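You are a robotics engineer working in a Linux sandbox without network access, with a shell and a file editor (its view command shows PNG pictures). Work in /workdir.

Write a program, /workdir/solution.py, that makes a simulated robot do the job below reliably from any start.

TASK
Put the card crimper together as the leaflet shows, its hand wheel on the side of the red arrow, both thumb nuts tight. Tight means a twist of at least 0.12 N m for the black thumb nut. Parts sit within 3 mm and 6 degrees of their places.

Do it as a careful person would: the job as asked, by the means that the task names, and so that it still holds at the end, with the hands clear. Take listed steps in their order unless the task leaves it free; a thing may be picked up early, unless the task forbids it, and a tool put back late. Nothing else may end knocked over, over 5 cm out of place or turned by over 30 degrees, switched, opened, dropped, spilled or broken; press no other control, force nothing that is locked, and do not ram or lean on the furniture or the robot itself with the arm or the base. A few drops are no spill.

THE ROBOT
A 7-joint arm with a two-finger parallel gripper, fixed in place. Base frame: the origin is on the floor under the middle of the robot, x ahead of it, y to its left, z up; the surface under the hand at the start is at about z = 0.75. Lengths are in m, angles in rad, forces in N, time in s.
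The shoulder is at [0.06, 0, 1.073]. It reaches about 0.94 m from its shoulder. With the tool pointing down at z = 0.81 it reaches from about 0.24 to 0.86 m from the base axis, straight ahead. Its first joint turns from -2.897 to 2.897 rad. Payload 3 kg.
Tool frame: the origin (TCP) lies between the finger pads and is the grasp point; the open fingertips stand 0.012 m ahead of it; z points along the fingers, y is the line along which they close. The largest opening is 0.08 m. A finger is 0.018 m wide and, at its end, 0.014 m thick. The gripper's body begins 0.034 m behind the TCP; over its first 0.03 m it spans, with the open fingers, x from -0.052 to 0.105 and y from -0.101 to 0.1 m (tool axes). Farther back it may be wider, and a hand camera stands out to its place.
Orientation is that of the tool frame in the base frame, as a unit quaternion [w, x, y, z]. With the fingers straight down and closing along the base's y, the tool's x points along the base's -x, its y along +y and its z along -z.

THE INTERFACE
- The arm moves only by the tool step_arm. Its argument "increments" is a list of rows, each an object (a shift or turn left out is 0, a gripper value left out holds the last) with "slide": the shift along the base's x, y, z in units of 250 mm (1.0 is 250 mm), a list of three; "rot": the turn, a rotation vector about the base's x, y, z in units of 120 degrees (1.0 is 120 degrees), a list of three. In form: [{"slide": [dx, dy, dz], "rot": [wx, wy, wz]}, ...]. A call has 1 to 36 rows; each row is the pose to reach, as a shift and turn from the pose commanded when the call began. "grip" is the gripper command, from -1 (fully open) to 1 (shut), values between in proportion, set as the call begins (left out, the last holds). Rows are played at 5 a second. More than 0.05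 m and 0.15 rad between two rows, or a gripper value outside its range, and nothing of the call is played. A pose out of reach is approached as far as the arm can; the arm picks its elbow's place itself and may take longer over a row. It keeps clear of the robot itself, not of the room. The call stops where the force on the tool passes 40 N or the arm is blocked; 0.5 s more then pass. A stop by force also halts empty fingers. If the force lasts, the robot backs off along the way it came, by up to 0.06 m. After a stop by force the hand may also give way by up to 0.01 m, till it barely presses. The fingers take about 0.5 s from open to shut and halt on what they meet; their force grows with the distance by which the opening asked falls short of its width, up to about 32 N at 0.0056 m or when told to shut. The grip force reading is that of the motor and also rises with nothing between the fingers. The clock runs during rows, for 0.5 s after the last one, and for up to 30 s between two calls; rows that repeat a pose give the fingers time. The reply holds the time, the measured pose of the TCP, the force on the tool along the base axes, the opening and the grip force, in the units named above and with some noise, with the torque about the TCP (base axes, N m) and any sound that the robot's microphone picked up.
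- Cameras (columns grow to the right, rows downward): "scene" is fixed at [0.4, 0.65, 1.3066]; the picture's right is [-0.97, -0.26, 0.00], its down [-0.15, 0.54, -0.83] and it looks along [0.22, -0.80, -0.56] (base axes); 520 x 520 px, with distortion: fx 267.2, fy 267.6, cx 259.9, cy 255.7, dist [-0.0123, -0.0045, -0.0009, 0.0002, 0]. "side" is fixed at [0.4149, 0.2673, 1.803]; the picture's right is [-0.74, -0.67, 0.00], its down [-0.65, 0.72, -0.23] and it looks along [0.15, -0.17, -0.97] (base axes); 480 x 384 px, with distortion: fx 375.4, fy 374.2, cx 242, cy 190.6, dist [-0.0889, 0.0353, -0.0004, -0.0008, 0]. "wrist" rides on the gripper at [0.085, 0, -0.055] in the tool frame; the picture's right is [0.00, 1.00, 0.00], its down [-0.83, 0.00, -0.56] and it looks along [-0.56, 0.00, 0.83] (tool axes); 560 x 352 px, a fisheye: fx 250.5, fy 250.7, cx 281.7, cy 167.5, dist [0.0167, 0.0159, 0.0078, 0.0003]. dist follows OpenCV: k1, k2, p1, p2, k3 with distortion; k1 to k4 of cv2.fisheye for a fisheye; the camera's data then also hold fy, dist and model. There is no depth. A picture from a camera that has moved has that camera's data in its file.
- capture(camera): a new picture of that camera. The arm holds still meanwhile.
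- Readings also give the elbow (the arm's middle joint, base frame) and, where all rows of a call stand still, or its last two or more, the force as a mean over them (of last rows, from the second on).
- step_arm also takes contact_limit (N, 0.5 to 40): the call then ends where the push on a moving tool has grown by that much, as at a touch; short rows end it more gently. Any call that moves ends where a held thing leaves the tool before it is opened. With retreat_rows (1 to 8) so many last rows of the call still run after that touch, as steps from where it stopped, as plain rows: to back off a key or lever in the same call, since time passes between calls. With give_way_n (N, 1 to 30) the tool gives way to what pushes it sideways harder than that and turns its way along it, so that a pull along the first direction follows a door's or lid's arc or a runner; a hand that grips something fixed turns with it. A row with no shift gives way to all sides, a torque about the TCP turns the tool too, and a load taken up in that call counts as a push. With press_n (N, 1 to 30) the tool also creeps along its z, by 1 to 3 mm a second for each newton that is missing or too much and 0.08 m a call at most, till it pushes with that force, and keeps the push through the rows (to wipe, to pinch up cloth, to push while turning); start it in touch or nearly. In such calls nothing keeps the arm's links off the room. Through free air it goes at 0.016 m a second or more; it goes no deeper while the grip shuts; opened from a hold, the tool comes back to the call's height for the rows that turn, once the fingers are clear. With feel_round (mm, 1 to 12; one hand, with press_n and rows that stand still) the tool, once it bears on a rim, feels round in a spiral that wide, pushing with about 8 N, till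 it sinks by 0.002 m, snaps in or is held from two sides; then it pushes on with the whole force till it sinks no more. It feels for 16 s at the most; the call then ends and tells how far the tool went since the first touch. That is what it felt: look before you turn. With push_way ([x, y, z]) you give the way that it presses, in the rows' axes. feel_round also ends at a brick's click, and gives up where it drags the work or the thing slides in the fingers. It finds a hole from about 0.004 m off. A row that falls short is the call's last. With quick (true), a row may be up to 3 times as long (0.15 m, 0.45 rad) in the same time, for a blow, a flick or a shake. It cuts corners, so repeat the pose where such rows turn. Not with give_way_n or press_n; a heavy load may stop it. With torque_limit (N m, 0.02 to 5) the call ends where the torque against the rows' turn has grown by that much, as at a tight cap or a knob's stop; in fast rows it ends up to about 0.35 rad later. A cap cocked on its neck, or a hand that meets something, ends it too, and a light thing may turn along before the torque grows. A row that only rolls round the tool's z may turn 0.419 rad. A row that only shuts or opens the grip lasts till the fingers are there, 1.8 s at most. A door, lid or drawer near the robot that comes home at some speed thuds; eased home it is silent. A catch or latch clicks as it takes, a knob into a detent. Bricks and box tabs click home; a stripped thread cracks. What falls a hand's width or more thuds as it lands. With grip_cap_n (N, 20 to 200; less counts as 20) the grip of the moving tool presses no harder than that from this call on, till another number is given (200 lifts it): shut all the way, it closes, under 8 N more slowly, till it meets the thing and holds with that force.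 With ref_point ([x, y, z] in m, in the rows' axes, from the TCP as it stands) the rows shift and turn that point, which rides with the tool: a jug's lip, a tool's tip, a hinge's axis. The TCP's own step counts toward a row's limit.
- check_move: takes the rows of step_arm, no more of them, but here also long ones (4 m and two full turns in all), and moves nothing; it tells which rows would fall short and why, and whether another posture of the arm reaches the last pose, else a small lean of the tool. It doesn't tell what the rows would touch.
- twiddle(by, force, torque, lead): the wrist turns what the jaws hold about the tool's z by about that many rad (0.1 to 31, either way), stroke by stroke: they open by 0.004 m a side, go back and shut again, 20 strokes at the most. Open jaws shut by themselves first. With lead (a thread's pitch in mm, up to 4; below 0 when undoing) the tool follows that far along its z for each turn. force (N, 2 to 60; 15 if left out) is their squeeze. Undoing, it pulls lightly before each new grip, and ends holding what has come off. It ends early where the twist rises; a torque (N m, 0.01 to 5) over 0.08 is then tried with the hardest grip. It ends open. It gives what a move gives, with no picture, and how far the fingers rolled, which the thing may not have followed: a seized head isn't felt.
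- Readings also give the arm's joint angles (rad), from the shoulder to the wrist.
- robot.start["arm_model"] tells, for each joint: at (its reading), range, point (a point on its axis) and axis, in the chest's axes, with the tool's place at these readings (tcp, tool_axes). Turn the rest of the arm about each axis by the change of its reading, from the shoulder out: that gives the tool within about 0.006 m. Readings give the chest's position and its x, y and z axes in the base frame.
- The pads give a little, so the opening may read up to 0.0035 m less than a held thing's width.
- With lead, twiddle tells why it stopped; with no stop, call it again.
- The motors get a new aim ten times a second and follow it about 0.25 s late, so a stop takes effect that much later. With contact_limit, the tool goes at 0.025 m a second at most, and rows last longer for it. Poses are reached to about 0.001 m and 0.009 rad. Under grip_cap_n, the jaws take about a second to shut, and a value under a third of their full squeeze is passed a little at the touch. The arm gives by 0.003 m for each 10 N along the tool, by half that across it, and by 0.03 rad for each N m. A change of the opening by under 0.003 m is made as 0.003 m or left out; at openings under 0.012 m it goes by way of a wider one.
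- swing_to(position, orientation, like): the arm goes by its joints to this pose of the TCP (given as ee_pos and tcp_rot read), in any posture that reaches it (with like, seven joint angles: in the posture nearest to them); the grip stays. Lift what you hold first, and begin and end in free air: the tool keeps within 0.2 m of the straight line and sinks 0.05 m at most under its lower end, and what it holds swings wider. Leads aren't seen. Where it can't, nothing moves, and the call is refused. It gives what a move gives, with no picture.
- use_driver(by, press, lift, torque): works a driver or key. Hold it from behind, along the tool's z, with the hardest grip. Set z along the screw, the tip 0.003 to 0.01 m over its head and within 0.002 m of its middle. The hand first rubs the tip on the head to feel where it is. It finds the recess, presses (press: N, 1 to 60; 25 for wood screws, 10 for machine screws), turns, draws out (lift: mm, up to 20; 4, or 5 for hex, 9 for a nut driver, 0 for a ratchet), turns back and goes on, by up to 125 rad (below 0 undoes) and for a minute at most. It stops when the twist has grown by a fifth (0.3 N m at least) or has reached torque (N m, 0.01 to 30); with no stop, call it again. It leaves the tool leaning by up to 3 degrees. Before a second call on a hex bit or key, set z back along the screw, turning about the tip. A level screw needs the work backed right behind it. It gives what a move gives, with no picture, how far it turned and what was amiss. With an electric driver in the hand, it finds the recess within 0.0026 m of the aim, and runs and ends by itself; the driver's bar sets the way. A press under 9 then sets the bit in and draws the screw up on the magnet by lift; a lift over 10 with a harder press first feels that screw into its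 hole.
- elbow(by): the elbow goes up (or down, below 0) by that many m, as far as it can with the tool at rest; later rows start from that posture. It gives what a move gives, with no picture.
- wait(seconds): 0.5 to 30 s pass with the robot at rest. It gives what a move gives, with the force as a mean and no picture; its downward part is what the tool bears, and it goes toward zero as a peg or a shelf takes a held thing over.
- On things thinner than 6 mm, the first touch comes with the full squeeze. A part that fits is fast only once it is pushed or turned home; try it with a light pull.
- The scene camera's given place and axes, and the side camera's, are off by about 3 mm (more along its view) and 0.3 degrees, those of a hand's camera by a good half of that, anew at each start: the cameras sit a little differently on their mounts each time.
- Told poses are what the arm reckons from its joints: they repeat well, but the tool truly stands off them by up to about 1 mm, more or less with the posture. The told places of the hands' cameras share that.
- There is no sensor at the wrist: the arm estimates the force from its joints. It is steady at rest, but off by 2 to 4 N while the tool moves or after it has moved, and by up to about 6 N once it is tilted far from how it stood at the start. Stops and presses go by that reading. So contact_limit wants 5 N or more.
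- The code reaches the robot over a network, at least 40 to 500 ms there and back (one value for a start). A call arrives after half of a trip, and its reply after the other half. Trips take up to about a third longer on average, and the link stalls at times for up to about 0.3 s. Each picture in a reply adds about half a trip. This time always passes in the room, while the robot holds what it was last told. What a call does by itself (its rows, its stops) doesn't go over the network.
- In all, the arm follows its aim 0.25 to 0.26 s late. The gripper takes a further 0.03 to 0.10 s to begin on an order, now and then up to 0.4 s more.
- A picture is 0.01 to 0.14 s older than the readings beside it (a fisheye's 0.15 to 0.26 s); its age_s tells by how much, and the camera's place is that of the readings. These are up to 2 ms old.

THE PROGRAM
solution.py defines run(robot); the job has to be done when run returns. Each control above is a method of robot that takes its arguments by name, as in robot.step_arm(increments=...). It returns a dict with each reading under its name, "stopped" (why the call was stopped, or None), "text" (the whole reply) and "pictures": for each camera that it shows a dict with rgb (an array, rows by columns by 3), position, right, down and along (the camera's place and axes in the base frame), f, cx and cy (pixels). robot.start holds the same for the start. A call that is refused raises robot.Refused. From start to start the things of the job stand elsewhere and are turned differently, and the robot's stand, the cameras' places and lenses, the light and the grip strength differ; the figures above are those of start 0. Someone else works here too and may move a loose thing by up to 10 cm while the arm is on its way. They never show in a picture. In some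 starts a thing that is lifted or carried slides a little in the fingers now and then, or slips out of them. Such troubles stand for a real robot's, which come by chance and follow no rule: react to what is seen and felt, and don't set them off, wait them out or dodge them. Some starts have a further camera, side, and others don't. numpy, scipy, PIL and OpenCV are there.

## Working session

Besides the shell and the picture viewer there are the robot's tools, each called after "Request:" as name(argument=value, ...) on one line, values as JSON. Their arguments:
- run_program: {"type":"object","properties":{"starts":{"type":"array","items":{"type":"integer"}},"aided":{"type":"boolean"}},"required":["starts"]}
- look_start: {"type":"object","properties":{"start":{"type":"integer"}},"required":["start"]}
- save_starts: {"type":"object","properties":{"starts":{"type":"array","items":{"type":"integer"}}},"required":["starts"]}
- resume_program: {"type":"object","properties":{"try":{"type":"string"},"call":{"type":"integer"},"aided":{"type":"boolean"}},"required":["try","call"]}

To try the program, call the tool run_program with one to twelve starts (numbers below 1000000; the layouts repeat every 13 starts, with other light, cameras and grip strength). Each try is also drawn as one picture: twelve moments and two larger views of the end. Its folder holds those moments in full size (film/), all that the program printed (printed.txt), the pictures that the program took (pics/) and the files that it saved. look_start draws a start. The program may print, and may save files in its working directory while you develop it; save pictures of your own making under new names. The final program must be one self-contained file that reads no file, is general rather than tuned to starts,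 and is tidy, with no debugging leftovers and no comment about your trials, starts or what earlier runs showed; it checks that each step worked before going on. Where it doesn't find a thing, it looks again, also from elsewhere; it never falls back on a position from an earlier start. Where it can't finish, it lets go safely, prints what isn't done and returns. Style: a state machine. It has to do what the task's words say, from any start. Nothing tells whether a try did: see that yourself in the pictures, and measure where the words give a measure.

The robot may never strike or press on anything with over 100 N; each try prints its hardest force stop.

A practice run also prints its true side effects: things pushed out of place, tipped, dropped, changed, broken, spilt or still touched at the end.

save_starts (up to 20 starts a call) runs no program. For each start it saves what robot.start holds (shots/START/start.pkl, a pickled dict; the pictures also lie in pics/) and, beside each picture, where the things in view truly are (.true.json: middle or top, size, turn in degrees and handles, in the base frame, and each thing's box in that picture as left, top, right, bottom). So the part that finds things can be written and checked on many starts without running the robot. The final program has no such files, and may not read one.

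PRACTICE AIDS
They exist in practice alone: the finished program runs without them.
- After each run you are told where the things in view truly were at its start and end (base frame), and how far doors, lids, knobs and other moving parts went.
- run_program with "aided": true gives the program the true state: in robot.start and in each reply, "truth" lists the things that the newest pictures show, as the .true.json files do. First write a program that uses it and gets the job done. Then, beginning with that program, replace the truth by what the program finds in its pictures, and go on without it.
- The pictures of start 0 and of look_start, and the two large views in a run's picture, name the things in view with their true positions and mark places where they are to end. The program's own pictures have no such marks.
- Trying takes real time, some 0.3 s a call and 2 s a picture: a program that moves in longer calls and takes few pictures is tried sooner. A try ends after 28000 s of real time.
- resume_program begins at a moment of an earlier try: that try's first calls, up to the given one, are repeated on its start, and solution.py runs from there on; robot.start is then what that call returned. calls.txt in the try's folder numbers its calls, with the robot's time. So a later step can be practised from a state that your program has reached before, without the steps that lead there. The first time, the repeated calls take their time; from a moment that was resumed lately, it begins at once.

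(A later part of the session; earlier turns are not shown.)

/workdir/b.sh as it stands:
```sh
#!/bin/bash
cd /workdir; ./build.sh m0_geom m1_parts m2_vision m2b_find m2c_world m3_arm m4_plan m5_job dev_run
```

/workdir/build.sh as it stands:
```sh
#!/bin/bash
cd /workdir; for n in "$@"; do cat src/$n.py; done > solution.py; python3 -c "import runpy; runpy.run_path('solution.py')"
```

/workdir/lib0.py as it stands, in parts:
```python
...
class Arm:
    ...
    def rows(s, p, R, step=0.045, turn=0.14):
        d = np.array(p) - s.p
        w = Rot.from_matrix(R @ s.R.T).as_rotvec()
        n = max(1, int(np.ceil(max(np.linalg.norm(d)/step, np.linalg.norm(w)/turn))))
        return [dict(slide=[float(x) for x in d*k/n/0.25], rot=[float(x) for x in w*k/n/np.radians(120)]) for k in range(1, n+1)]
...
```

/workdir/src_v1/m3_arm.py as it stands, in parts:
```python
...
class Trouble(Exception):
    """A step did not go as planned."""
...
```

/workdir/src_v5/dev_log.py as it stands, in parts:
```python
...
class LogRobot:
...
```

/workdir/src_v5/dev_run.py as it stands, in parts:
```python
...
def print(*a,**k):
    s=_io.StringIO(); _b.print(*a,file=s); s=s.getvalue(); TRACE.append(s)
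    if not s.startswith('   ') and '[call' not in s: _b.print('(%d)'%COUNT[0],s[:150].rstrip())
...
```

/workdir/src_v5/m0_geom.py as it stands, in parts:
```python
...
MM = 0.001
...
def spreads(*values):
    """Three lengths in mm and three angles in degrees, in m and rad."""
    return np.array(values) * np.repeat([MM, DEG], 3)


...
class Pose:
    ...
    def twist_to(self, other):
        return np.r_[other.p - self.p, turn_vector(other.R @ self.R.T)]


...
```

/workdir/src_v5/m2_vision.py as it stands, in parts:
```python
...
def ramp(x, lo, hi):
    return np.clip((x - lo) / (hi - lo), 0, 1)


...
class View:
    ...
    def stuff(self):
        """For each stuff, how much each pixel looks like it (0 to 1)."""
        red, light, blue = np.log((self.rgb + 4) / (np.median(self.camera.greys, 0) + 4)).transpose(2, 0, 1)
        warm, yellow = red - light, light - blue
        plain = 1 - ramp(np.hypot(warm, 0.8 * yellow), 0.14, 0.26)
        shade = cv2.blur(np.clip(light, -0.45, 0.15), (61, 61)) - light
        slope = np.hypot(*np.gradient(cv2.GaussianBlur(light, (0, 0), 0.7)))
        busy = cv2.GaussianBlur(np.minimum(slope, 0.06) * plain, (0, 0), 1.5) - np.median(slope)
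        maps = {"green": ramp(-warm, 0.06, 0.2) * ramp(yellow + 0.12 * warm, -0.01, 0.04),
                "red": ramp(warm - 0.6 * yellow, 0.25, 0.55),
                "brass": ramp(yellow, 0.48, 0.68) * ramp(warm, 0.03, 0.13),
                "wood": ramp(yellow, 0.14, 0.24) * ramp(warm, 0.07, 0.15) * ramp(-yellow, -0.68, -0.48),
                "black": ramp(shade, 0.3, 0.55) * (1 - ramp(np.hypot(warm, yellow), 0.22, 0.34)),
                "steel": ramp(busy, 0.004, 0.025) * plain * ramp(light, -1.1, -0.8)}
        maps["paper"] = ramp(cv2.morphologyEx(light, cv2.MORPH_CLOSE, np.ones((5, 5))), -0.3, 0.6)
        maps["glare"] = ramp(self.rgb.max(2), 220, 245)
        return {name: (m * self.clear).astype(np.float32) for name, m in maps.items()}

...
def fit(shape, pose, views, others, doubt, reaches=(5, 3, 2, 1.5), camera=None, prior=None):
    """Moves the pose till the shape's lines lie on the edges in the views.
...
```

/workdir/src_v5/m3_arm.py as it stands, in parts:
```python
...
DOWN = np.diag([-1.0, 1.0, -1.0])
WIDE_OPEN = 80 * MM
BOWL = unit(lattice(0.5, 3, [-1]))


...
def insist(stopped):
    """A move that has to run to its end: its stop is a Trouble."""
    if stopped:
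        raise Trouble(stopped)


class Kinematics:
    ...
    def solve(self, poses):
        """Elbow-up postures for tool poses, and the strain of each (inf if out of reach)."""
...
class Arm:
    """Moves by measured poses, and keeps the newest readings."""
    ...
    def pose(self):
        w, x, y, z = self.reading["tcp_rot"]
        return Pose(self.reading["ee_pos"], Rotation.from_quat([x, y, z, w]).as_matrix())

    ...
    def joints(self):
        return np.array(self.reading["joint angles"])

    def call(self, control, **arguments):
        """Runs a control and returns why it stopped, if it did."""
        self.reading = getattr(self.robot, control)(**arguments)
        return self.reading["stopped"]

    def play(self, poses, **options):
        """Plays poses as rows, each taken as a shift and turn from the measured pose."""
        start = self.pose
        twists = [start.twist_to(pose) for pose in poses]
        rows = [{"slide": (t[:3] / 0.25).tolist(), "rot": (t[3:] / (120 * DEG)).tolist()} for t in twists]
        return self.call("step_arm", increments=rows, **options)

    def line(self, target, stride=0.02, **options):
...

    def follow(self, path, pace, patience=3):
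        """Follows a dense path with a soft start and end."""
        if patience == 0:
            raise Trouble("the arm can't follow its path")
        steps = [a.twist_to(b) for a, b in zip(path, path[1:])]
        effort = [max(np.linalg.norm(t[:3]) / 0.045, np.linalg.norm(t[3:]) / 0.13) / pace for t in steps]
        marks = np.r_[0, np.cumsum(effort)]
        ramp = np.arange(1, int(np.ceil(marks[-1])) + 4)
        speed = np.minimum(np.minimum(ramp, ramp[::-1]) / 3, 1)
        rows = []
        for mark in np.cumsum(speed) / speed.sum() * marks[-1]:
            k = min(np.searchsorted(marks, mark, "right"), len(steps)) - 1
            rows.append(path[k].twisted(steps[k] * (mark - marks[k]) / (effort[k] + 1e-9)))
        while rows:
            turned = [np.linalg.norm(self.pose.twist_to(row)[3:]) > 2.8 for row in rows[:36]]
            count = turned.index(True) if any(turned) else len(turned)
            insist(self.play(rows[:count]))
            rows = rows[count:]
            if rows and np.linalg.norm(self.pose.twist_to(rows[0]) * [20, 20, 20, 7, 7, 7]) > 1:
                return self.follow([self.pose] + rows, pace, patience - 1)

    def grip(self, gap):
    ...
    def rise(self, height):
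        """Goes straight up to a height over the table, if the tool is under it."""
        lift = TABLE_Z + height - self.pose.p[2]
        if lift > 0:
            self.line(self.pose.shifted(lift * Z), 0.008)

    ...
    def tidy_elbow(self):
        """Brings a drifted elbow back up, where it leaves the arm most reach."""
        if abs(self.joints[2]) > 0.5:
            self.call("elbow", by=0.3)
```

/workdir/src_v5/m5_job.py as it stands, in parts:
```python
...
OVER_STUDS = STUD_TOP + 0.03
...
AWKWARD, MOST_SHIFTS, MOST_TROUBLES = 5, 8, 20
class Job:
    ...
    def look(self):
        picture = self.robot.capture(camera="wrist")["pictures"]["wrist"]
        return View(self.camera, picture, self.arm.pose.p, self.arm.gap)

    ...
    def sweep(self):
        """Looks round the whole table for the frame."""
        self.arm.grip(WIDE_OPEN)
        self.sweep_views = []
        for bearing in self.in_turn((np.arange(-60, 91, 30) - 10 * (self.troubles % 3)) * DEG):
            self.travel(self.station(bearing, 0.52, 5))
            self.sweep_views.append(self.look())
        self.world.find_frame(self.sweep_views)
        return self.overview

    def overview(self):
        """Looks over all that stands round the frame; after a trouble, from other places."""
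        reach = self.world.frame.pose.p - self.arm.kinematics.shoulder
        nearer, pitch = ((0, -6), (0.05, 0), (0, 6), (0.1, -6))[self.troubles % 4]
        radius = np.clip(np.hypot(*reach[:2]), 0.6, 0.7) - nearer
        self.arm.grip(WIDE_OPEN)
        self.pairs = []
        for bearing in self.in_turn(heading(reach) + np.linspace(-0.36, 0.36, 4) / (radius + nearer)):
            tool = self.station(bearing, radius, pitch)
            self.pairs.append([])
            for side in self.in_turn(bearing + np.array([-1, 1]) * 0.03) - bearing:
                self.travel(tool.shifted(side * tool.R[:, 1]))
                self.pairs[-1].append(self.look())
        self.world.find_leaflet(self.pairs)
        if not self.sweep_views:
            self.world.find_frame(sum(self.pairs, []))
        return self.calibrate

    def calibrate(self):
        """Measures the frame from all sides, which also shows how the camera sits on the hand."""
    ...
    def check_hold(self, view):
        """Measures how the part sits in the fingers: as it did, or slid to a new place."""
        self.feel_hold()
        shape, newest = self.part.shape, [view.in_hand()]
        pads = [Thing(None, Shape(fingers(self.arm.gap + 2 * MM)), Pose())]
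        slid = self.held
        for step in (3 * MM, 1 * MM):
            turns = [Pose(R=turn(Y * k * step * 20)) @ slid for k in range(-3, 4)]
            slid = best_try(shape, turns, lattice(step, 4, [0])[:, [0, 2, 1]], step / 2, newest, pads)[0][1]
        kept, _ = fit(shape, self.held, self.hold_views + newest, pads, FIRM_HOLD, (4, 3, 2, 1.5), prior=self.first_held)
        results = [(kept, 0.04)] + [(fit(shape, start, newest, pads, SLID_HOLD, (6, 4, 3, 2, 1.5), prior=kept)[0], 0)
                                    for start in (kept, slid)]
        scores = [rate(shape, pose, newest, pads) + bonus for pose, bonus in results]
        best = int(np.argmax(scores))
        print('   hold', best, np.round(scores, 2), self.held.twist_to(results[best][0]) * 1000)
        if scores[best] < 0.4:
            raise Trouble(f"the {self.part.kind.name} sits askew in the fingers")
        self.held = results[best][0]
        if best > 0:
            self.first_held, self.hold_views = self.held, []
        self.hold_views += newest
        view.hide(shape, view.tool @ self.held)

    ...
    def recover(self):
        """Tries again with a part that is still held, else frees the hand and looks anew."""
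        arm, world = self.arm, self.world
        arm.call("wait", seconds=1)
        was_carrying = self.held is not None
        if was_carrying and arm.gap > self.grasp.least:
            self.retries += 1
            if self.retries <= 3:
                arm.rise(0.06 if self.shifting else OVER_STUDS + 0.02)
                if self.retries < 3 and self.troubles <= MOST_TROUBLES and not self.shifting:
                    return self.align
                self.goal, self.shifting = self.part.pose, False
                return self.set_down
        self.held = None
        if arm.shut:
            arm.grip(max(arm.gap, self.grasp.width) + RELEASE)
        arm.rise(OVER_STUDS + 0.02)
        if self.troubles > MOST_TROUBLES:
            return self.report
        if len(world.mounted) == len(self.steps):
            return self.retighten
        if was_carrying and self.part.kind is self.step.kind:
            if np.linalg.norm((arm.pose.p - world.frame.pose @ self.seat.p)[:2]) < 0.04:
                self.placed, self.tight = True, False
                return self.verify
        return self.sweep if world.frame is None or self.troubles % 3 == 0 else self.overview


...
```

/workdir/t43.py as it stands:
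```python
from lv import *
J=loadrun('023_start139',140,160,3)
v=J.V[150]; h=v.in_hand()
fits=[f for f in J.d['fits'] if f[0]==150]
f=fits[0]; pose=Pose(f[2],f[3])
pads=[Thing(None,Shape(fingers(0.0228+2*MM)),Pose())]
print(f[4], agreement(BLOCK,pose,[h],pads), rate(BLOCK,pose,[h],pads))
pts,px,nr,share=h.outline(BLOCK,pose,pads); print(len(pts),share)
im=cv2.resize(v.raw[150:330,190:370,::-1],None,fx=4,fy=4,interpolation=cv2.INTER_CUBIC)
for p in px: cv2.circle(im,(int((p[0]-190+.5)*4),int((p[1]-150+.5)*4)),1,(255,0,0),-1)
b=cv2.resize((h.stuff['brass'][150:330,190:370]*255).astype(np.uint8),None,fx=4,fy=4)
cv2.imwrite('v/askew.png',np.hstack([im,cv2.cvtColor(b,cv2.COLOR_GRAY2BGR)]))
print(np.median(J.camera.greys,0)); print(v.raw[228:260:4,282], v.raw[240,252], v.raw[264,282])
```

```bash
cd /workdir && python3 - <<'EOF'
def sub(f,a,b):
    s=open(f).read(); assert s.count(a)==1,(f,a,s.count(a)); open(f,'w').write(s.replace(a,b))
sub('src/m2_vision.py','ramp(self.rgb.max(2), 220, 245)','ramp(self.rgb.max(2) / max(self.rgb.max(), 200), 0.86, 0.96) * (1 - maps["wood"])')
sub('src/m5_job.py','kept, _ = fit(shape, self.held','kept, found = fit(shape, self.held')
sub('src/m5_job.py','''        best = int(np.argmax(scores))
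''','''        best = 0 if found > 0.9 and max(scores) < 0.5 else int(np.argmax(scores))
''')
sub('src/m5_job.py','if scores[best] < 0.4:','if scores[best] < 0.4 and found < 0.85:')
sub('src/m3_arm.py','''        return self.call("step_arm", increments=rows, **options)
''','''        stopped = self.call("step_arm", increments=rows, **options)
        short = "press_n" not in options and np.abs(self.pose.twist_to(poses[-1]) / ARRIVAL).max() > 1
        return stopped or short and "the arm falls short of its aim"
''')
sub('src/m3_arm.py','''WIDE_OPEN = 80 * MM
''','''WIDE_OPEN = 80 * MM
ARRIVAL = spreads(8, 8, 8, 4, 4, 4)
''')
sub('src/m3_arm.py','''    def follow(self, path, pace, patience=3):
        """Follows a dense path with a soft start and end."""
        if patience == 0:
            raise Trouble("the arm can't follow its path")
''','''    def follow(self, path, pace):
        """Follows a dense path with a soft start and end."""
''')
sub('src/m3_arm.py','''            if rows and np.linalg.norm(self.pose.twist_to(rows[0]) * [20, 20, 20, 7, 7, 7]) > 1:
                return self.follow([self.pose] + rows, pace, patience - 1)
''','')
sub('src/m3_arm.py','''            self.call("elbow", by=0.3)
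''','''            self.call("elbow", by=0.3)

    def unwind(self):
        """High in free air, undoes a twist of the shoulder's first and third joints against each other."""
        if abs(self.joints[2]) > 0.7:
            posture = self.kinematics.solve([self.pose])[0][0]
            insist(self.call("swing_to", position=self.reading["ee_pos"], orientation=self.reading["tcp_rot"],
                             like=posture.tolist()))
''')
sub('src/m5_job.py','''            self.sweep_views.append(self.look())
''','''            self.sweep_views.append(self.look())
            self.arm.unwind()
''')
sub('src/m5_job.py','''                self.pairs[-1].append(self.look())
''','''                self.pairs[-1].append(self.look())
            self.arm.unwind()
''')
sub('src/m5_job.py','''        arm.rise(OVER_STUDS + 0.02)
        if self.troubles > MOST_TROUBLES:
            return self.report
''','''        arm.rise(OVER_STUDS + 0.02)
        if self.troubles > MOST_TROUBLES:
            return self.report
        if abs(arm.joints[2]) > np.pi / 2:
            arm.rise(0.36)
            arm.unwind()
''')
EOF
OMP_NUM_THREADS=1 python3 t43.py | head -2
cat > src/dev_swing.py <<'EOF'


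def run(robot):
    r=LogRobot(robot); J=Job(r); arm=J.arm
    def show(tag): _b.print(tag,(arm.pose.p*1000).round(1),arm.joints.round(2),arm.reading['t'])
    u=Arm.unwind
    def unwind(self):
        show('before'); a=self.pose
        if abs(self.joints[2])>0.7:
            u(self); show('  after'); _b.print('  ',(a.twist_to(self.pose)*1000).round(1),self.reading['text'].splitlines()[-4:-2])
    Arm.unwind=unwind
    J.sweep(); J.overview(); J.sweep(); J.overview()
    _b.print('now without')
    Arm.unwind=lambda self: show('before')
    try:
        for k in range(3):
            J.sweep(); J.overview()
            if abs(arm.joints[2])>1.6: break
        J.calibrate()
    except Trouble as t: _b.print('trouble',t)
    Arm.unwind=unwind
    show('flipped?')
    J.recover(); show('recovered')
EOF
./build.sh m0_geom m1_parts m2_vision m2b_find m2c_world m3_arm m4_plan m5_job dev_run dev_swing
```

```text
0.9677419 [0.269] 0.5060475142287291
62 1.0
```

Request:
run_program(starts=[131,6], aided=true)

```text
start 131: the program ran to its end; ended at 262 s after 167 calls; force stops 0; side effects: none; picture: runs/024_start131/film.png
truly, at the start (base frame, m): crimper frame middle [0.474, -0.396, 0.82], turned -66.0 degrees; hand wheel roller middle [0.811, -0.214, 0.776], turned -8.0 degrees; plain roller middle [0.7, -0.113, 0.776], turned -128.0 degrees; brass pressure block middle [0.339, -0.549, 0.773], turned -140.0 degrees; brass pressure block middle [0.319, -0.591, 0.773], turned 140.0 degrees; crimper bridge middle [0.383, -0.626, 0.771], turned -132.0 degrees; black thumb nut middle [0.377, -0.506, 0.766], turned -132.0 degrees; black thumb nut middle [0.239, -0.594, 0.762], turned -175.0 degrees
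truly, at the end (base frame, m): crimper frame middle [0.474, -0.396, 0.82], turned -66.0 degrees; hand wheel roller middle [0.811, -0.214, 0.776], turned -8.0 degrees; plain roller middle [0.7, -0.113, 0.776], turned -128.0 degrees; brass pressure block middle [0.339, -0.549, 0.773], turned -140.0 degrees; brass pressure block middle [0.319, -0.591, 0.773], turned 140.0 degrees; crimper bridge middle [0.383, -0.626, 0.771], turned -132.0 degrees; black thumb nut middle [0.377, -0.506, 0.766], turned -132.0 degrees; black thumb nut middle [0.239, -0.594, 0.762], turned -175.0 degrees; bridge board middle [0.353, -0.599, 0.758], turned -132.0 degrees; crimper leaflet middle [0.638, -0.66, 0.883], turned -138.0 degrees; roller cradle middle [0.721, -0.189, 0.769], turned -142.0 degrees
4  0.01] 103.2
before [ 510.  -259.3 1060.4] [-0.7  -0.03  0.18  2.11  0.01  1.14 -0.01] 106.1
before [ 580.5   -0.1 1059.7] [-0.41 -0.02  0.4   2.1   0.01  1.14 -0.  ] 109.0
before [ 510.2  259.4 1060. ] [-0.12 -0.03  0.63  2.1   0.01  1.15 -0.01] 111.9
before [ 320.7  450.4 1060.3] [ 0.17 -0.04  0.87  2.11  0.04  1.14 -0.03] 114.8
before [  59.6  519.1 1060.1] [ 0.45 -0.05  1.11  2.1   0.04  1.15 -0.03] 117.7
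before [ 647.3 -127.1 1060.1] [-0.5   0.12  0.29  1.98 -0.04  0.94 -0.03] 127.0
before [ 551.8 -345.8 1060.1] [-0.68  0.12  0.07  1.98 -0.    0.94 -0.05] 131.5
before [ 378.5 -509.7 1060.6] [-0.87  0.11 -0.15  1.98  0.03  0.94 -0.07] 136.0
before [ 154.4 -593.2 1060.3] [-1.06  0.12 -0.37  1.98  0.05  0.94 -0.09] 140.4
before [ 319.9 -449.6 1059.4] [-0.84 -0.03 -0.2   2.12 -0.01  1.13  0.01] 144.1
before [ 510.4 -259.9 1060.3] [-0.56 -0.02  0.04  2.1   0.    1.15 -0.01] 147.0
before [ 580.2   -0.6 1060.1] [-0.28 -0.02  0.28  2.1   0.    1.15  0.  ] 149.9
before [ 510.1  259.7 1059.9] [ 0.   -0.03  0.52  2.11  0.02  1.14 -0.01] 152.8
before [ 320.3  450.3 1059.8] [ 0.28 -0.03  0.76  2.11  0.03  1.14 -0.02] 155.7
before [  60.4  519.7 1060.3] [ 0.55 -0.05  1.01  2.11  0.04  1.14 -0.04] 158.6
before [ 647.3 -127.  1060.3] [-0.42  0.12  0.22  1.98 -0.03  0.94 -0.03] 167.8
before [ 552.  -346.1 1059.2] [-0.61  0.12 -0.    1.98  0.01  0.94 -0.06] 172.2
before [ 378.1 -510.5 1059.9] [-0.81  0.12 -0.22  1.98  0.04  0.94 -0.07] 176.6
before [ 154.9 -593.  1059.7] [-1.    0.13 -0.43  1.98  0.07  0.95 -0.09] 181.0
before [ 320.5 -450.2 1060.2] [-0.78 -0.02 -0.26  2.1  -0.    1.15  0.  ] 184.7
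before [ 509.3 -260.2 1059.8] [-0.51 -0.02 -0.02  2.11  0.    1.15  0.  ] 187.6
before [ 580.6   -0.1 1059.6] [-0.23 -0.02  0.23  2.11  0.    1.14 -0.  ] 190.5
before [ 509.9  260.1 1060.8] [ 0.05 -0.03  0.47  2.11  0.01  1.14 -0.01] 193.4
before [ 320.6  450.  1059.6] [ 0.32 -0.03  0.72  2.11  0.02  1.14 -0.02] 196.3
before [  60.2  519.9 1060.1] [ 0.6  -0.04  0.97  2.11  0.04  1.14 -0.03] 199.2
before [ 647.  -127.4 1060. ] [-0.26  0.12  0.05  1.98  0.    0.94 -0.05] 208.5
before [ 551.4 -345.3 1059.6] [-0.46  0.12 -0.16  1.98  0.03  0.95 -0.08] 212.8
before [ 377.7 -510.  1059.6] [-0.66  0.12 -0.36  1.98  0.06  0.94 -0.09] 217.2
before [ 154.4 -593.3 1059.8] [-0.97  0.13 -0.46  1.98  0.08  0.95 -0.11] 221.6
flipped? [ 487.7 -416.9  958.1] [-0.92  0.22  0.15  2.15 -0.14  0.61 -2.79] 238.3
recovered [ 487.7 -417.2  958.2] [-0.92  0.22  0.15  2.15 -0.14  0.61 -2.78] 262.2

start 6: the program ran to its end; ended at 239 s after 164 calls; force stops 0; side effects: none; picture: runs/024_start6/film.png
truly, at the start (base frame, m): crimper frame middle [0.57, 0.005, 0.82], turned -15.0 degrees; hand wheel roller middle [0.725, 0.233, 0.785], turned -96.0 degrees; plain roller middle [0.642, 0.252, 0.785], turned -96.0 degrees; brass pressure block middle [0.701, -0.151, 0.765], turned 1.0 degrees; brass pressure block middle [0.645, -0.309, 0.773], turned 18.0 degrees; crimper bridge middle [0.712, -0.312, 0.771], turned -111.0 degrees; black thumb nut middle [0.662, -0.203, 0.766], turned -111.0 degrees; black thumb nut middle [0.574, -0.312, 0.76], turned 139.0 degrees
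truly, at the end (base frame, m): crimper frame middle [0.57, 0.005, 0.82], turned -15.0 degrees; hand wheel roller middle [0.725, 0.233, 0.785], turned -96.0 degrees; plain roller middle [0.642, 0.252, 0.785], turned -96.0 degrees; brass pressure block middle [0.701, -0.151, 0.765], turned 1.0 degrees; brass pressure block middle [0.645, -0.309, 0.773], turned 18.0 degrees; crimper bridge middle [0.712, -0.312, 0.771], turned -111.0 degrees; black thumb nut middle [0.662, -0.203, 0.766], turned -111.0 degrees; black thumb nut middle [0.574, -0.312, 0.76], turned 139.0 degrees; roller cradle middle [0.683, 0.238, 0.769], turned -96.0 degrees; crimper leaflet middle [0.915, -0.039, 0.883], turned -92.0 degrees; bridge board middle [0.674, -0.298, 0.758], turned -111.0 degrees
-0.01  1.14  0.01] 90.8
before [ 510.7 -258.7 1060.2] [-0.16 -0.02 -0.35  2.11 -0.01  1.14  0.01] 93.6
before [ 579.6   -0.6 1060. ] [ 0.09 -0.02 -0.09  2.11 -0.    1.14  0.  ] 96.5
before [ 510.   259.7 1059.7] [ 0.34 -0.02  0.18  2.11  0.01  1.14 -0.  ] 99.3
before [ 320.2  450.9 1060. ] [ 0.6  -0.02  0.45  2.1   0.02  1.15 -0.01] 102.1
before [  59.5  519.1 1059.7] [ 0.85 -0.04  0.72  2.11  0.02  1.14 -0.02] 105.0
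before [ 569.   318.7 1059.5] [ 0.33  0.12  0.23  1.98 -0.02  0.94 -0.04] 112.1
before [ 652.7   95.9 1060.4] [ 0.12  0.11  0.04  1.98  0.    0.94 -0.05] 116.3
before [ 643.4 -142.7 1060.1] [-0.09  0.12 -0.16  1.98  0.03  0.94 -0.07] 120.5
before [ 542.1 -358.7 1060.2] [-0.3   0.12 -0.35  1.98  0.06  0.94 -0.09] 124.8
before [ 318.9 -450.3 1059.8] [-0.5  -0.02 -0.55  2.1  -0.02  1.15  0.02] 128.6
before [ 510.7 -259.7 1060.1] [-0.24 -0.02 -0.28  2.11 -0.    1.14  0.  ] 131.4
before [ 580.2   -0.5 1059.9] [ 0.02 -0.02 -0.02  2.11 -0.01  1.14  0.  ] 134.2
before [ 509.8  261.  1060.2] [ 0.28 -0.02  0.24  2.11  0.    1.14  0.  ] 137.1
before [ 319.8  449.3 1060. ] [ 0.54 -0.03  0.5   2.11  0.02  1.14 -0.01] 139.9
before [  60.2  519.8 1059.8] [ 0.8  -0.03  0.77  2.11  0.02  1.14 -0.01] 142.7
before [ 569.6  319.5 1059.9] [ 0.29  0.12  0.28  1.98 -0.03  0.94 -0.04] 149.8
before [ 653.6   95.6 1060. ] [ 0.08  0.11  0.08  1.98 -0.    0.94 -0.04] 154.0
before [ 643.7 -143.3 1060.1] [-0.13  0.12 -0.12  1.98  0.03  0.94 -0.06] 158.2
before [ 541.5 -358.6 1059.5] [-0.34  0.12 -0.31  1.98  0.04  0.95 -0.08] 162.5
before [ 319.6 -450.5 1060. ] [-0.53 -0.03 -0.51  2.11 -0.01  1.14  0.01] 166.3
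before [ 510.9 -259.9 1060.4] [-0.27 -0.02 -0.25  2.11 -0.01  1.14  0.01] 169.1
before [ 580.4   -0.6 1059.8] [-0.01 -0.02  0.01  2.1   0.    1.15 -0.01] 171.9
before [ 510.1  261.  1060. ] [ 0.25 -0.02  0.27  2.11  0.    1.14  0.  ] 174.7
before [ 319.6  449.7 1059.8] [ 0.51 -0.03  0.53  2.11  0.02  1.14 -0.02] 177.5
before [  60.4  519.5 1059.7] [ 0.77 -0.03  0.79  2.11  0.03  1.15 -0.02] 180.4
before [ 569.2  318.2 1059.7] [ 0.27  0.12  0.3   1.99 -0.04  0.94 -0.03] 187.4
before [ 653.    96.  1059.8] [ 0.06  0.12  0.1   1.98 -0.    0.95 -0.05] 191.4
before [ 643.  -142.1 1059.9] [-0.15  0.12 -0.1   1.98  0.02  0.95 -0.06] 195.6
before [ 541.5 -359.1 1060. ] [-0.36  0.12 -0.3   1.98  0.05  0.94 -0.08] 199.9
flipped? [591.3  -0.9 963. ] [-0.16  0.04  0.16  2.38 -0.09  0.56 -2.81] 216.2
recovered [591.2  -1.2 963. ] [-0.16  0.04  0.16  2.38 -0.09  0.56 -2.81] 239.2
```

```bash
cd /workdir && head -40 runs/024_start131/printed.txt | cut -c1-220; grep -A2 -B1 after runs/024_start6/printed.txt | cut -c1-220
```

```text
before [ 320.3 -450.2 1060.2] [-1.38 -0.02  0.32  2.11  0.01  1.14 -0.01] 4.4
before [ 510.  -260.  1060.1] [-1.06 -0.03  0.53  2.11  0.01  1.14  0.  ] 7.6
before [ 580.2    0.1 1059.5] [-0.74 -0.03  0.74  2.1   0.02  1.15 -0.02] 10.4
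  after [ 580.3    0.1 1059.4] [-0.31 -0.02  0.3   2.1   0.01  1.15 -0.02] 12.8
   [ 0.1  0.  -0.1  0.   0.   0. ] ['joint angles: [-0.307, -0.019, 0.305, 2.103, 0.012, 1.148, -0.016]', 'elbow: [0.1369, 0.0022, 1.39]']
before [ 510.2  259.6 1060.2] [-0.02 -0.03  0.55  2.11  0.01  1.14 -0.01] 15.6
before [ 320.   450.9 1059.9] [ 0.26 -0.03  0.79  2.1   0.02  1.15 -0.01] 18.5
  after [ 320.3  450.8 1059.9] [ 0.55 -0.02  0.5   2.1   0.01  1.15 -0.  ] 20.9
   [ 0.3 -0.1  0.   0.7  2.6 -2.9] ['joint angles: [0.548, -0.023, 0.497, 2.103, 0.007, 1.147, -0.003]', 'elbow: [0.095, 0.0681, 1.391]']
before [  60.   520.1 1060.2] [ 0.8  -0.04  0.76  2.11  0.02  1.14 -0.02] 23.5
  after [  60.3  520.1 1060.7] [ 1.23 -0.03  0.34  2.11  0.01  1.14 -0.01] 25.9
   [0.3 0.  0.5 0.  0.  0. ] ['joint angles: [1.227, -0.028, 0.34, 2.11, 0.007, 1.14, -0.009]', 'elbow: [0.0569, 0.0741, 1.391]']
before [ 647.2 -126.1 1059.8] [ 0.29  0.13 -0.52  1.99  0.09  0.94 -0.11] 35.5
before [ 552.8 -344.5 1059.9] [ 0.05  0.15 -0.69  1.98  0.12  0.94 -0.13] 40.0
before [ 378.8 -509.3 1059.8] [-0.15  0.18 -0.9   1.98  0.18  0.95 -0.17] 44.4
  after [ 378.8 -509.9 1059.8] [-0.97  0.12 -0.04  1.98  0.01  0.94 -0.05] 46.9
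   [ 0.  -0.6  0.   3.5 -1.9  0.2] ['joint angles: [-0.974, 0.115, -0.04, 1.979, 0.012, 0.941, -0.054]', 'elbow: [0.124, -0.0999, 1.3771]']
before [ 155.2 -593.5 1060. ] [-1.16  0.12 -0.27  1.98  0.05  0.94 -0.08] 51.0
before [ 319.9 -449.5 1060. ] [-0.94 -0.02 -0.11  2.11 -0.01  1.14  0.01] 55.7
before [ 510.8 -260.5 1059.9] [-0.65 -0.02  0.13  2.1   0.    1.14  0.  ] 58.6
before [ 580.1    0.8 1060.1] [-0.36 -0.03  0.36  2.11  0.01  1.14 -0.01] 61.5
before [ 510.5  259.4 1059.7] [-0.08 -0.02  0.59  2.1   0.01  1.15 -0.  ] 64.3
before [ 320.   450.3 1059.9] [ 0.21 -0.04  0.83  2.11  0.03  1.14 -0.02] 67.3
  after [ 320.1  450.2 1060.3] [ 0.54 -0.03  0.5   2.11  0.02  1.14 -0.01] 69.7
   [ 0.1 -0.1  0.4  1.7  1.  -0.1] ['joint angles: [0.543, -0.026, 0.501, 2.107, 0.016, 1.145, -0.009]', 'elbow: [0.0941, 0.067, 1.3911]']
before [  59.6  520.1 1059.7] [ 0.8  -0.03  0.76  2.11  0.02  1.14 -0.01] 72.4
  after [  60.   520.2 1059.5] [ 1.2  -0.02  0.37  2.11  0.01  1.14 -0.  ] 74.7
   [ 0.4  0.1 -0.2  0.   0.   0. ] ['joint angles: [1.199, -0.023, 0.368, 2.107, 0.009, 1.145, -0.005]', 'elbow: [0.0581, 0.0762, 1.391]']
before [ 646.9 -126.6 1060.5] [ 0.18  0.12 -0.41  1.98  0.06  0.94 -0.1 ] 83.8
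before [ 551.6 -345.3 1060.4] [ 0.04  0.14 -0.68  1.98  0.12  0.94 -0.13] 88.2
before [ 378.8 -509.5 1059.6] [-0.21  0.17 -0.84  1.98  0.17  0.95 -0.16] 92.7
  after [ 378.8 -509.  1059.6] [-1.03  0.12  0.02  1.98  0.01  0.95 -0.05] 95.2
   [ 0.   0.5  0.   2.8  0.8 -1.7] ['joint angles: [-1.028, 0.115, 0.016, 1.979, 0.007, 0.946, -0.047]', 'elbow: [0.1221, -0.101, 1.3771]']
before [ 154.8 -593.7 1059.5] [-1.21  0.12 -0.22  1.98  0.04  0.95 -0.08] 99.5
now without
before [ 320.  -450.1 1060.2] [-0.99 -0.02 -0.06  2.11 -0.    1.14  0.01] 103.2
before [ 510.  -259.3 1060.4] [-0.7  -0.03  0.18  2.11  0.01  1.14 -0.01] 106.1
before [ 580.5   -0.1 1059.7] [-0.41 -0.02  0.4   2.1   0.01  1.14 -0.  ] 109.0
before [ 510.2  259.4 1060. ] [-0.12 -0.03  0.63  2.1   0.01  1.15 -0.01] 111.9
before [ 320.7  450.4 1060.3] [ 0.17 -0.04  0.87  2.11  0.04  1.14 -0.03] 114.8
before [ 319.9 -450.8 1060.3] [-0.08 -0.04 -0.96  2.1  -0.03  1.14  0.02] 4.3
  after [ 320.3 -450.7 1060.4] [-0.72 -0.02 -0.32  2.11 -0.    1.14 -0.  ] 7.2
   [ 0.4  0.1  0.1 -1.  -1.8  2.7] ['joint angles: [-0.723, -0.024, -0.325, 2.107, -0.003, 1.141, -0.002]', 'elbow: [0.0959, -0.0659, 1.391]']
before [ 509.9 -260.  1059.9] [-0.45 -0.02 -0.08  2.1  -0.    1.15  0.01] 9.9
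--
before [  60.1  519.5 1060.1] [ 0.64 -0.04  0.92  2.11  0.04  1.15 -0.03] 21.2
  after [  59.9  519.4 1059.9] [ 1.45 -0.03  0.12  2.11  0.01  1.14 -0.  ] 23.8
   [-0.2 -0.1 -0.2  7.1 -1.4  0. ] ['joint angles: [1.454, -0.026, 0.115, 2.112, 0.009, 1.14, -0.005]', 'elbow: [0.0591, 0.0741, 1.3911]']
before [ 569.2  320.1 1060.2] [ 0.83  0.12 -0.28  1.98  0.04  0.94 -0.08] 31.6
--
before [ 542.1 -358.  1060.5] [ 0.23  0.18 -0.91  1.98  0.18  0.96 -0.17] 44.0
  after [ 542.1 -357.8 1060.3] [-0.59  0.11 -0.05  1.98  0.    0.94 -0.05] 46.5
   [ 0.   0.2 -0.2 -1.2  2.5 -2. ] ['joint angles: [-0.593, 0.113, -0.047, 1.979, 0.005, 0.944, -0.049]', 'elbow: [0.1559, -0.069, 1.378]']
before [ 319.5 -450.2 1060.6] [-0.78 -0.02 -0.27  2.11 -0.    1.14  0.  ] 50.9
--
before [ 320.1  450.2 1059.9] [ 0.33 -0.03  0.72  2.1   0.02  1.14 -0.01] 62.2
  after [ 320.3  450.1 1059.6] [ 0.72 -0.02  0.32  2.11  0.    1.14 -0.  ] 64.5
   [ 0.2 -0.1 -0.3  0.   0.   0. ] ['joint angles: [0.724, -0.023, 0.319, 2.107, 0.005, 1.145, -0.005]', 'elbow: [0.096, 0.0669, 1.391]']
before [  59.4  519.9 1059.8] [ 0.97 -0.03  0.6   2.1   0.02  1.15 -0.01] 67.1
```

```bash
cd /workdir && grep -c "frame has moved" runs/0{19,20,21,22,23}*/trace.txt | grep -v ":0"; grep -h "   frame .* False" runs/0{19,20,21,22,23}*/trace.txt; echo; cat runs/0{19,20,21,22,23}*/printed.txt | grep -v "FORCED\|dropped\|crimper is" | sed 's/^([0-9]*) //; s/row [0-9]*/row N/' | sort | uniq -c | sort -rn
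```

```text
runs/023_start135/trace.txt:1
   frame 0.57 False [-0.11 -0.62  0.07  0.05 -0.05 -8.01]

     31 choose: the hand has no room to take the bridge
     26 examine: the thumb nut is not where it was seen
     23 examine: the plain roller is not where it was seen
     21 align: stopped in row N: the held thing left the tool; the commanded pose is now the measured one
     19 choose: the hand has no room to take the thumb nut
     17 choose: no plain roller is to be seen
     12 set_down: stopped in row N: the held thing left the tool; the commanded pose is now the measured one
      8 pick: the brass block has slipped out
      6 align: the bridge sits askew in the fingers
      5 pick: the thumb nut has moved
      4 set_down: the brass block sits askew in the fingers
      3 set_down: stopped in row N: the arm was blocked (forearm on something outside); the commanded pose is now the measured one
      3 pick: the bridge has slipped out
      3 pick: the brass block has moved
      3 examine: the brass block is not where it was seen
      3 choose: no thumb nut is to be seen
      3 align: the thumb nut sits askew in the fingers
      3 Not done: fitting a thumb nut, the last check of the thumb nuts
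      2 set_down: the hand met something on the way up
      2 pick: the thumb nut has slipped out
      2 pick: the fingers did not shut on the brass block
      2 examine: the camera can't be brought to the place
      2 align: row N steps farther than a row can; nothing moved
      2 Not done: fitting the plain roller, fitting a brass block, fitting a brass block, fitting the bridge, fitting a thumb nut, fitting a thumb nut, the la
      2 Not done: fitting the bridge, fitting a thumb nut, fitting a thumb nut, the last check of the thumb nuts
      1 verify: the bridge is not at its seat
      1 pick: the plain roller has slipped out
      1 pick: the hand wheel roller has slipped out
      1 pick: stopped in row N: the force on the tool passed its limit at 40 N (the readings are from after the stop); the commanded pose is now the measured
      1 insert: the hand wheel roller has slipped out
      1 align: the frame has moved
```

```bash
cd /workdir && ./b.sh
```

```text
(no output)
```

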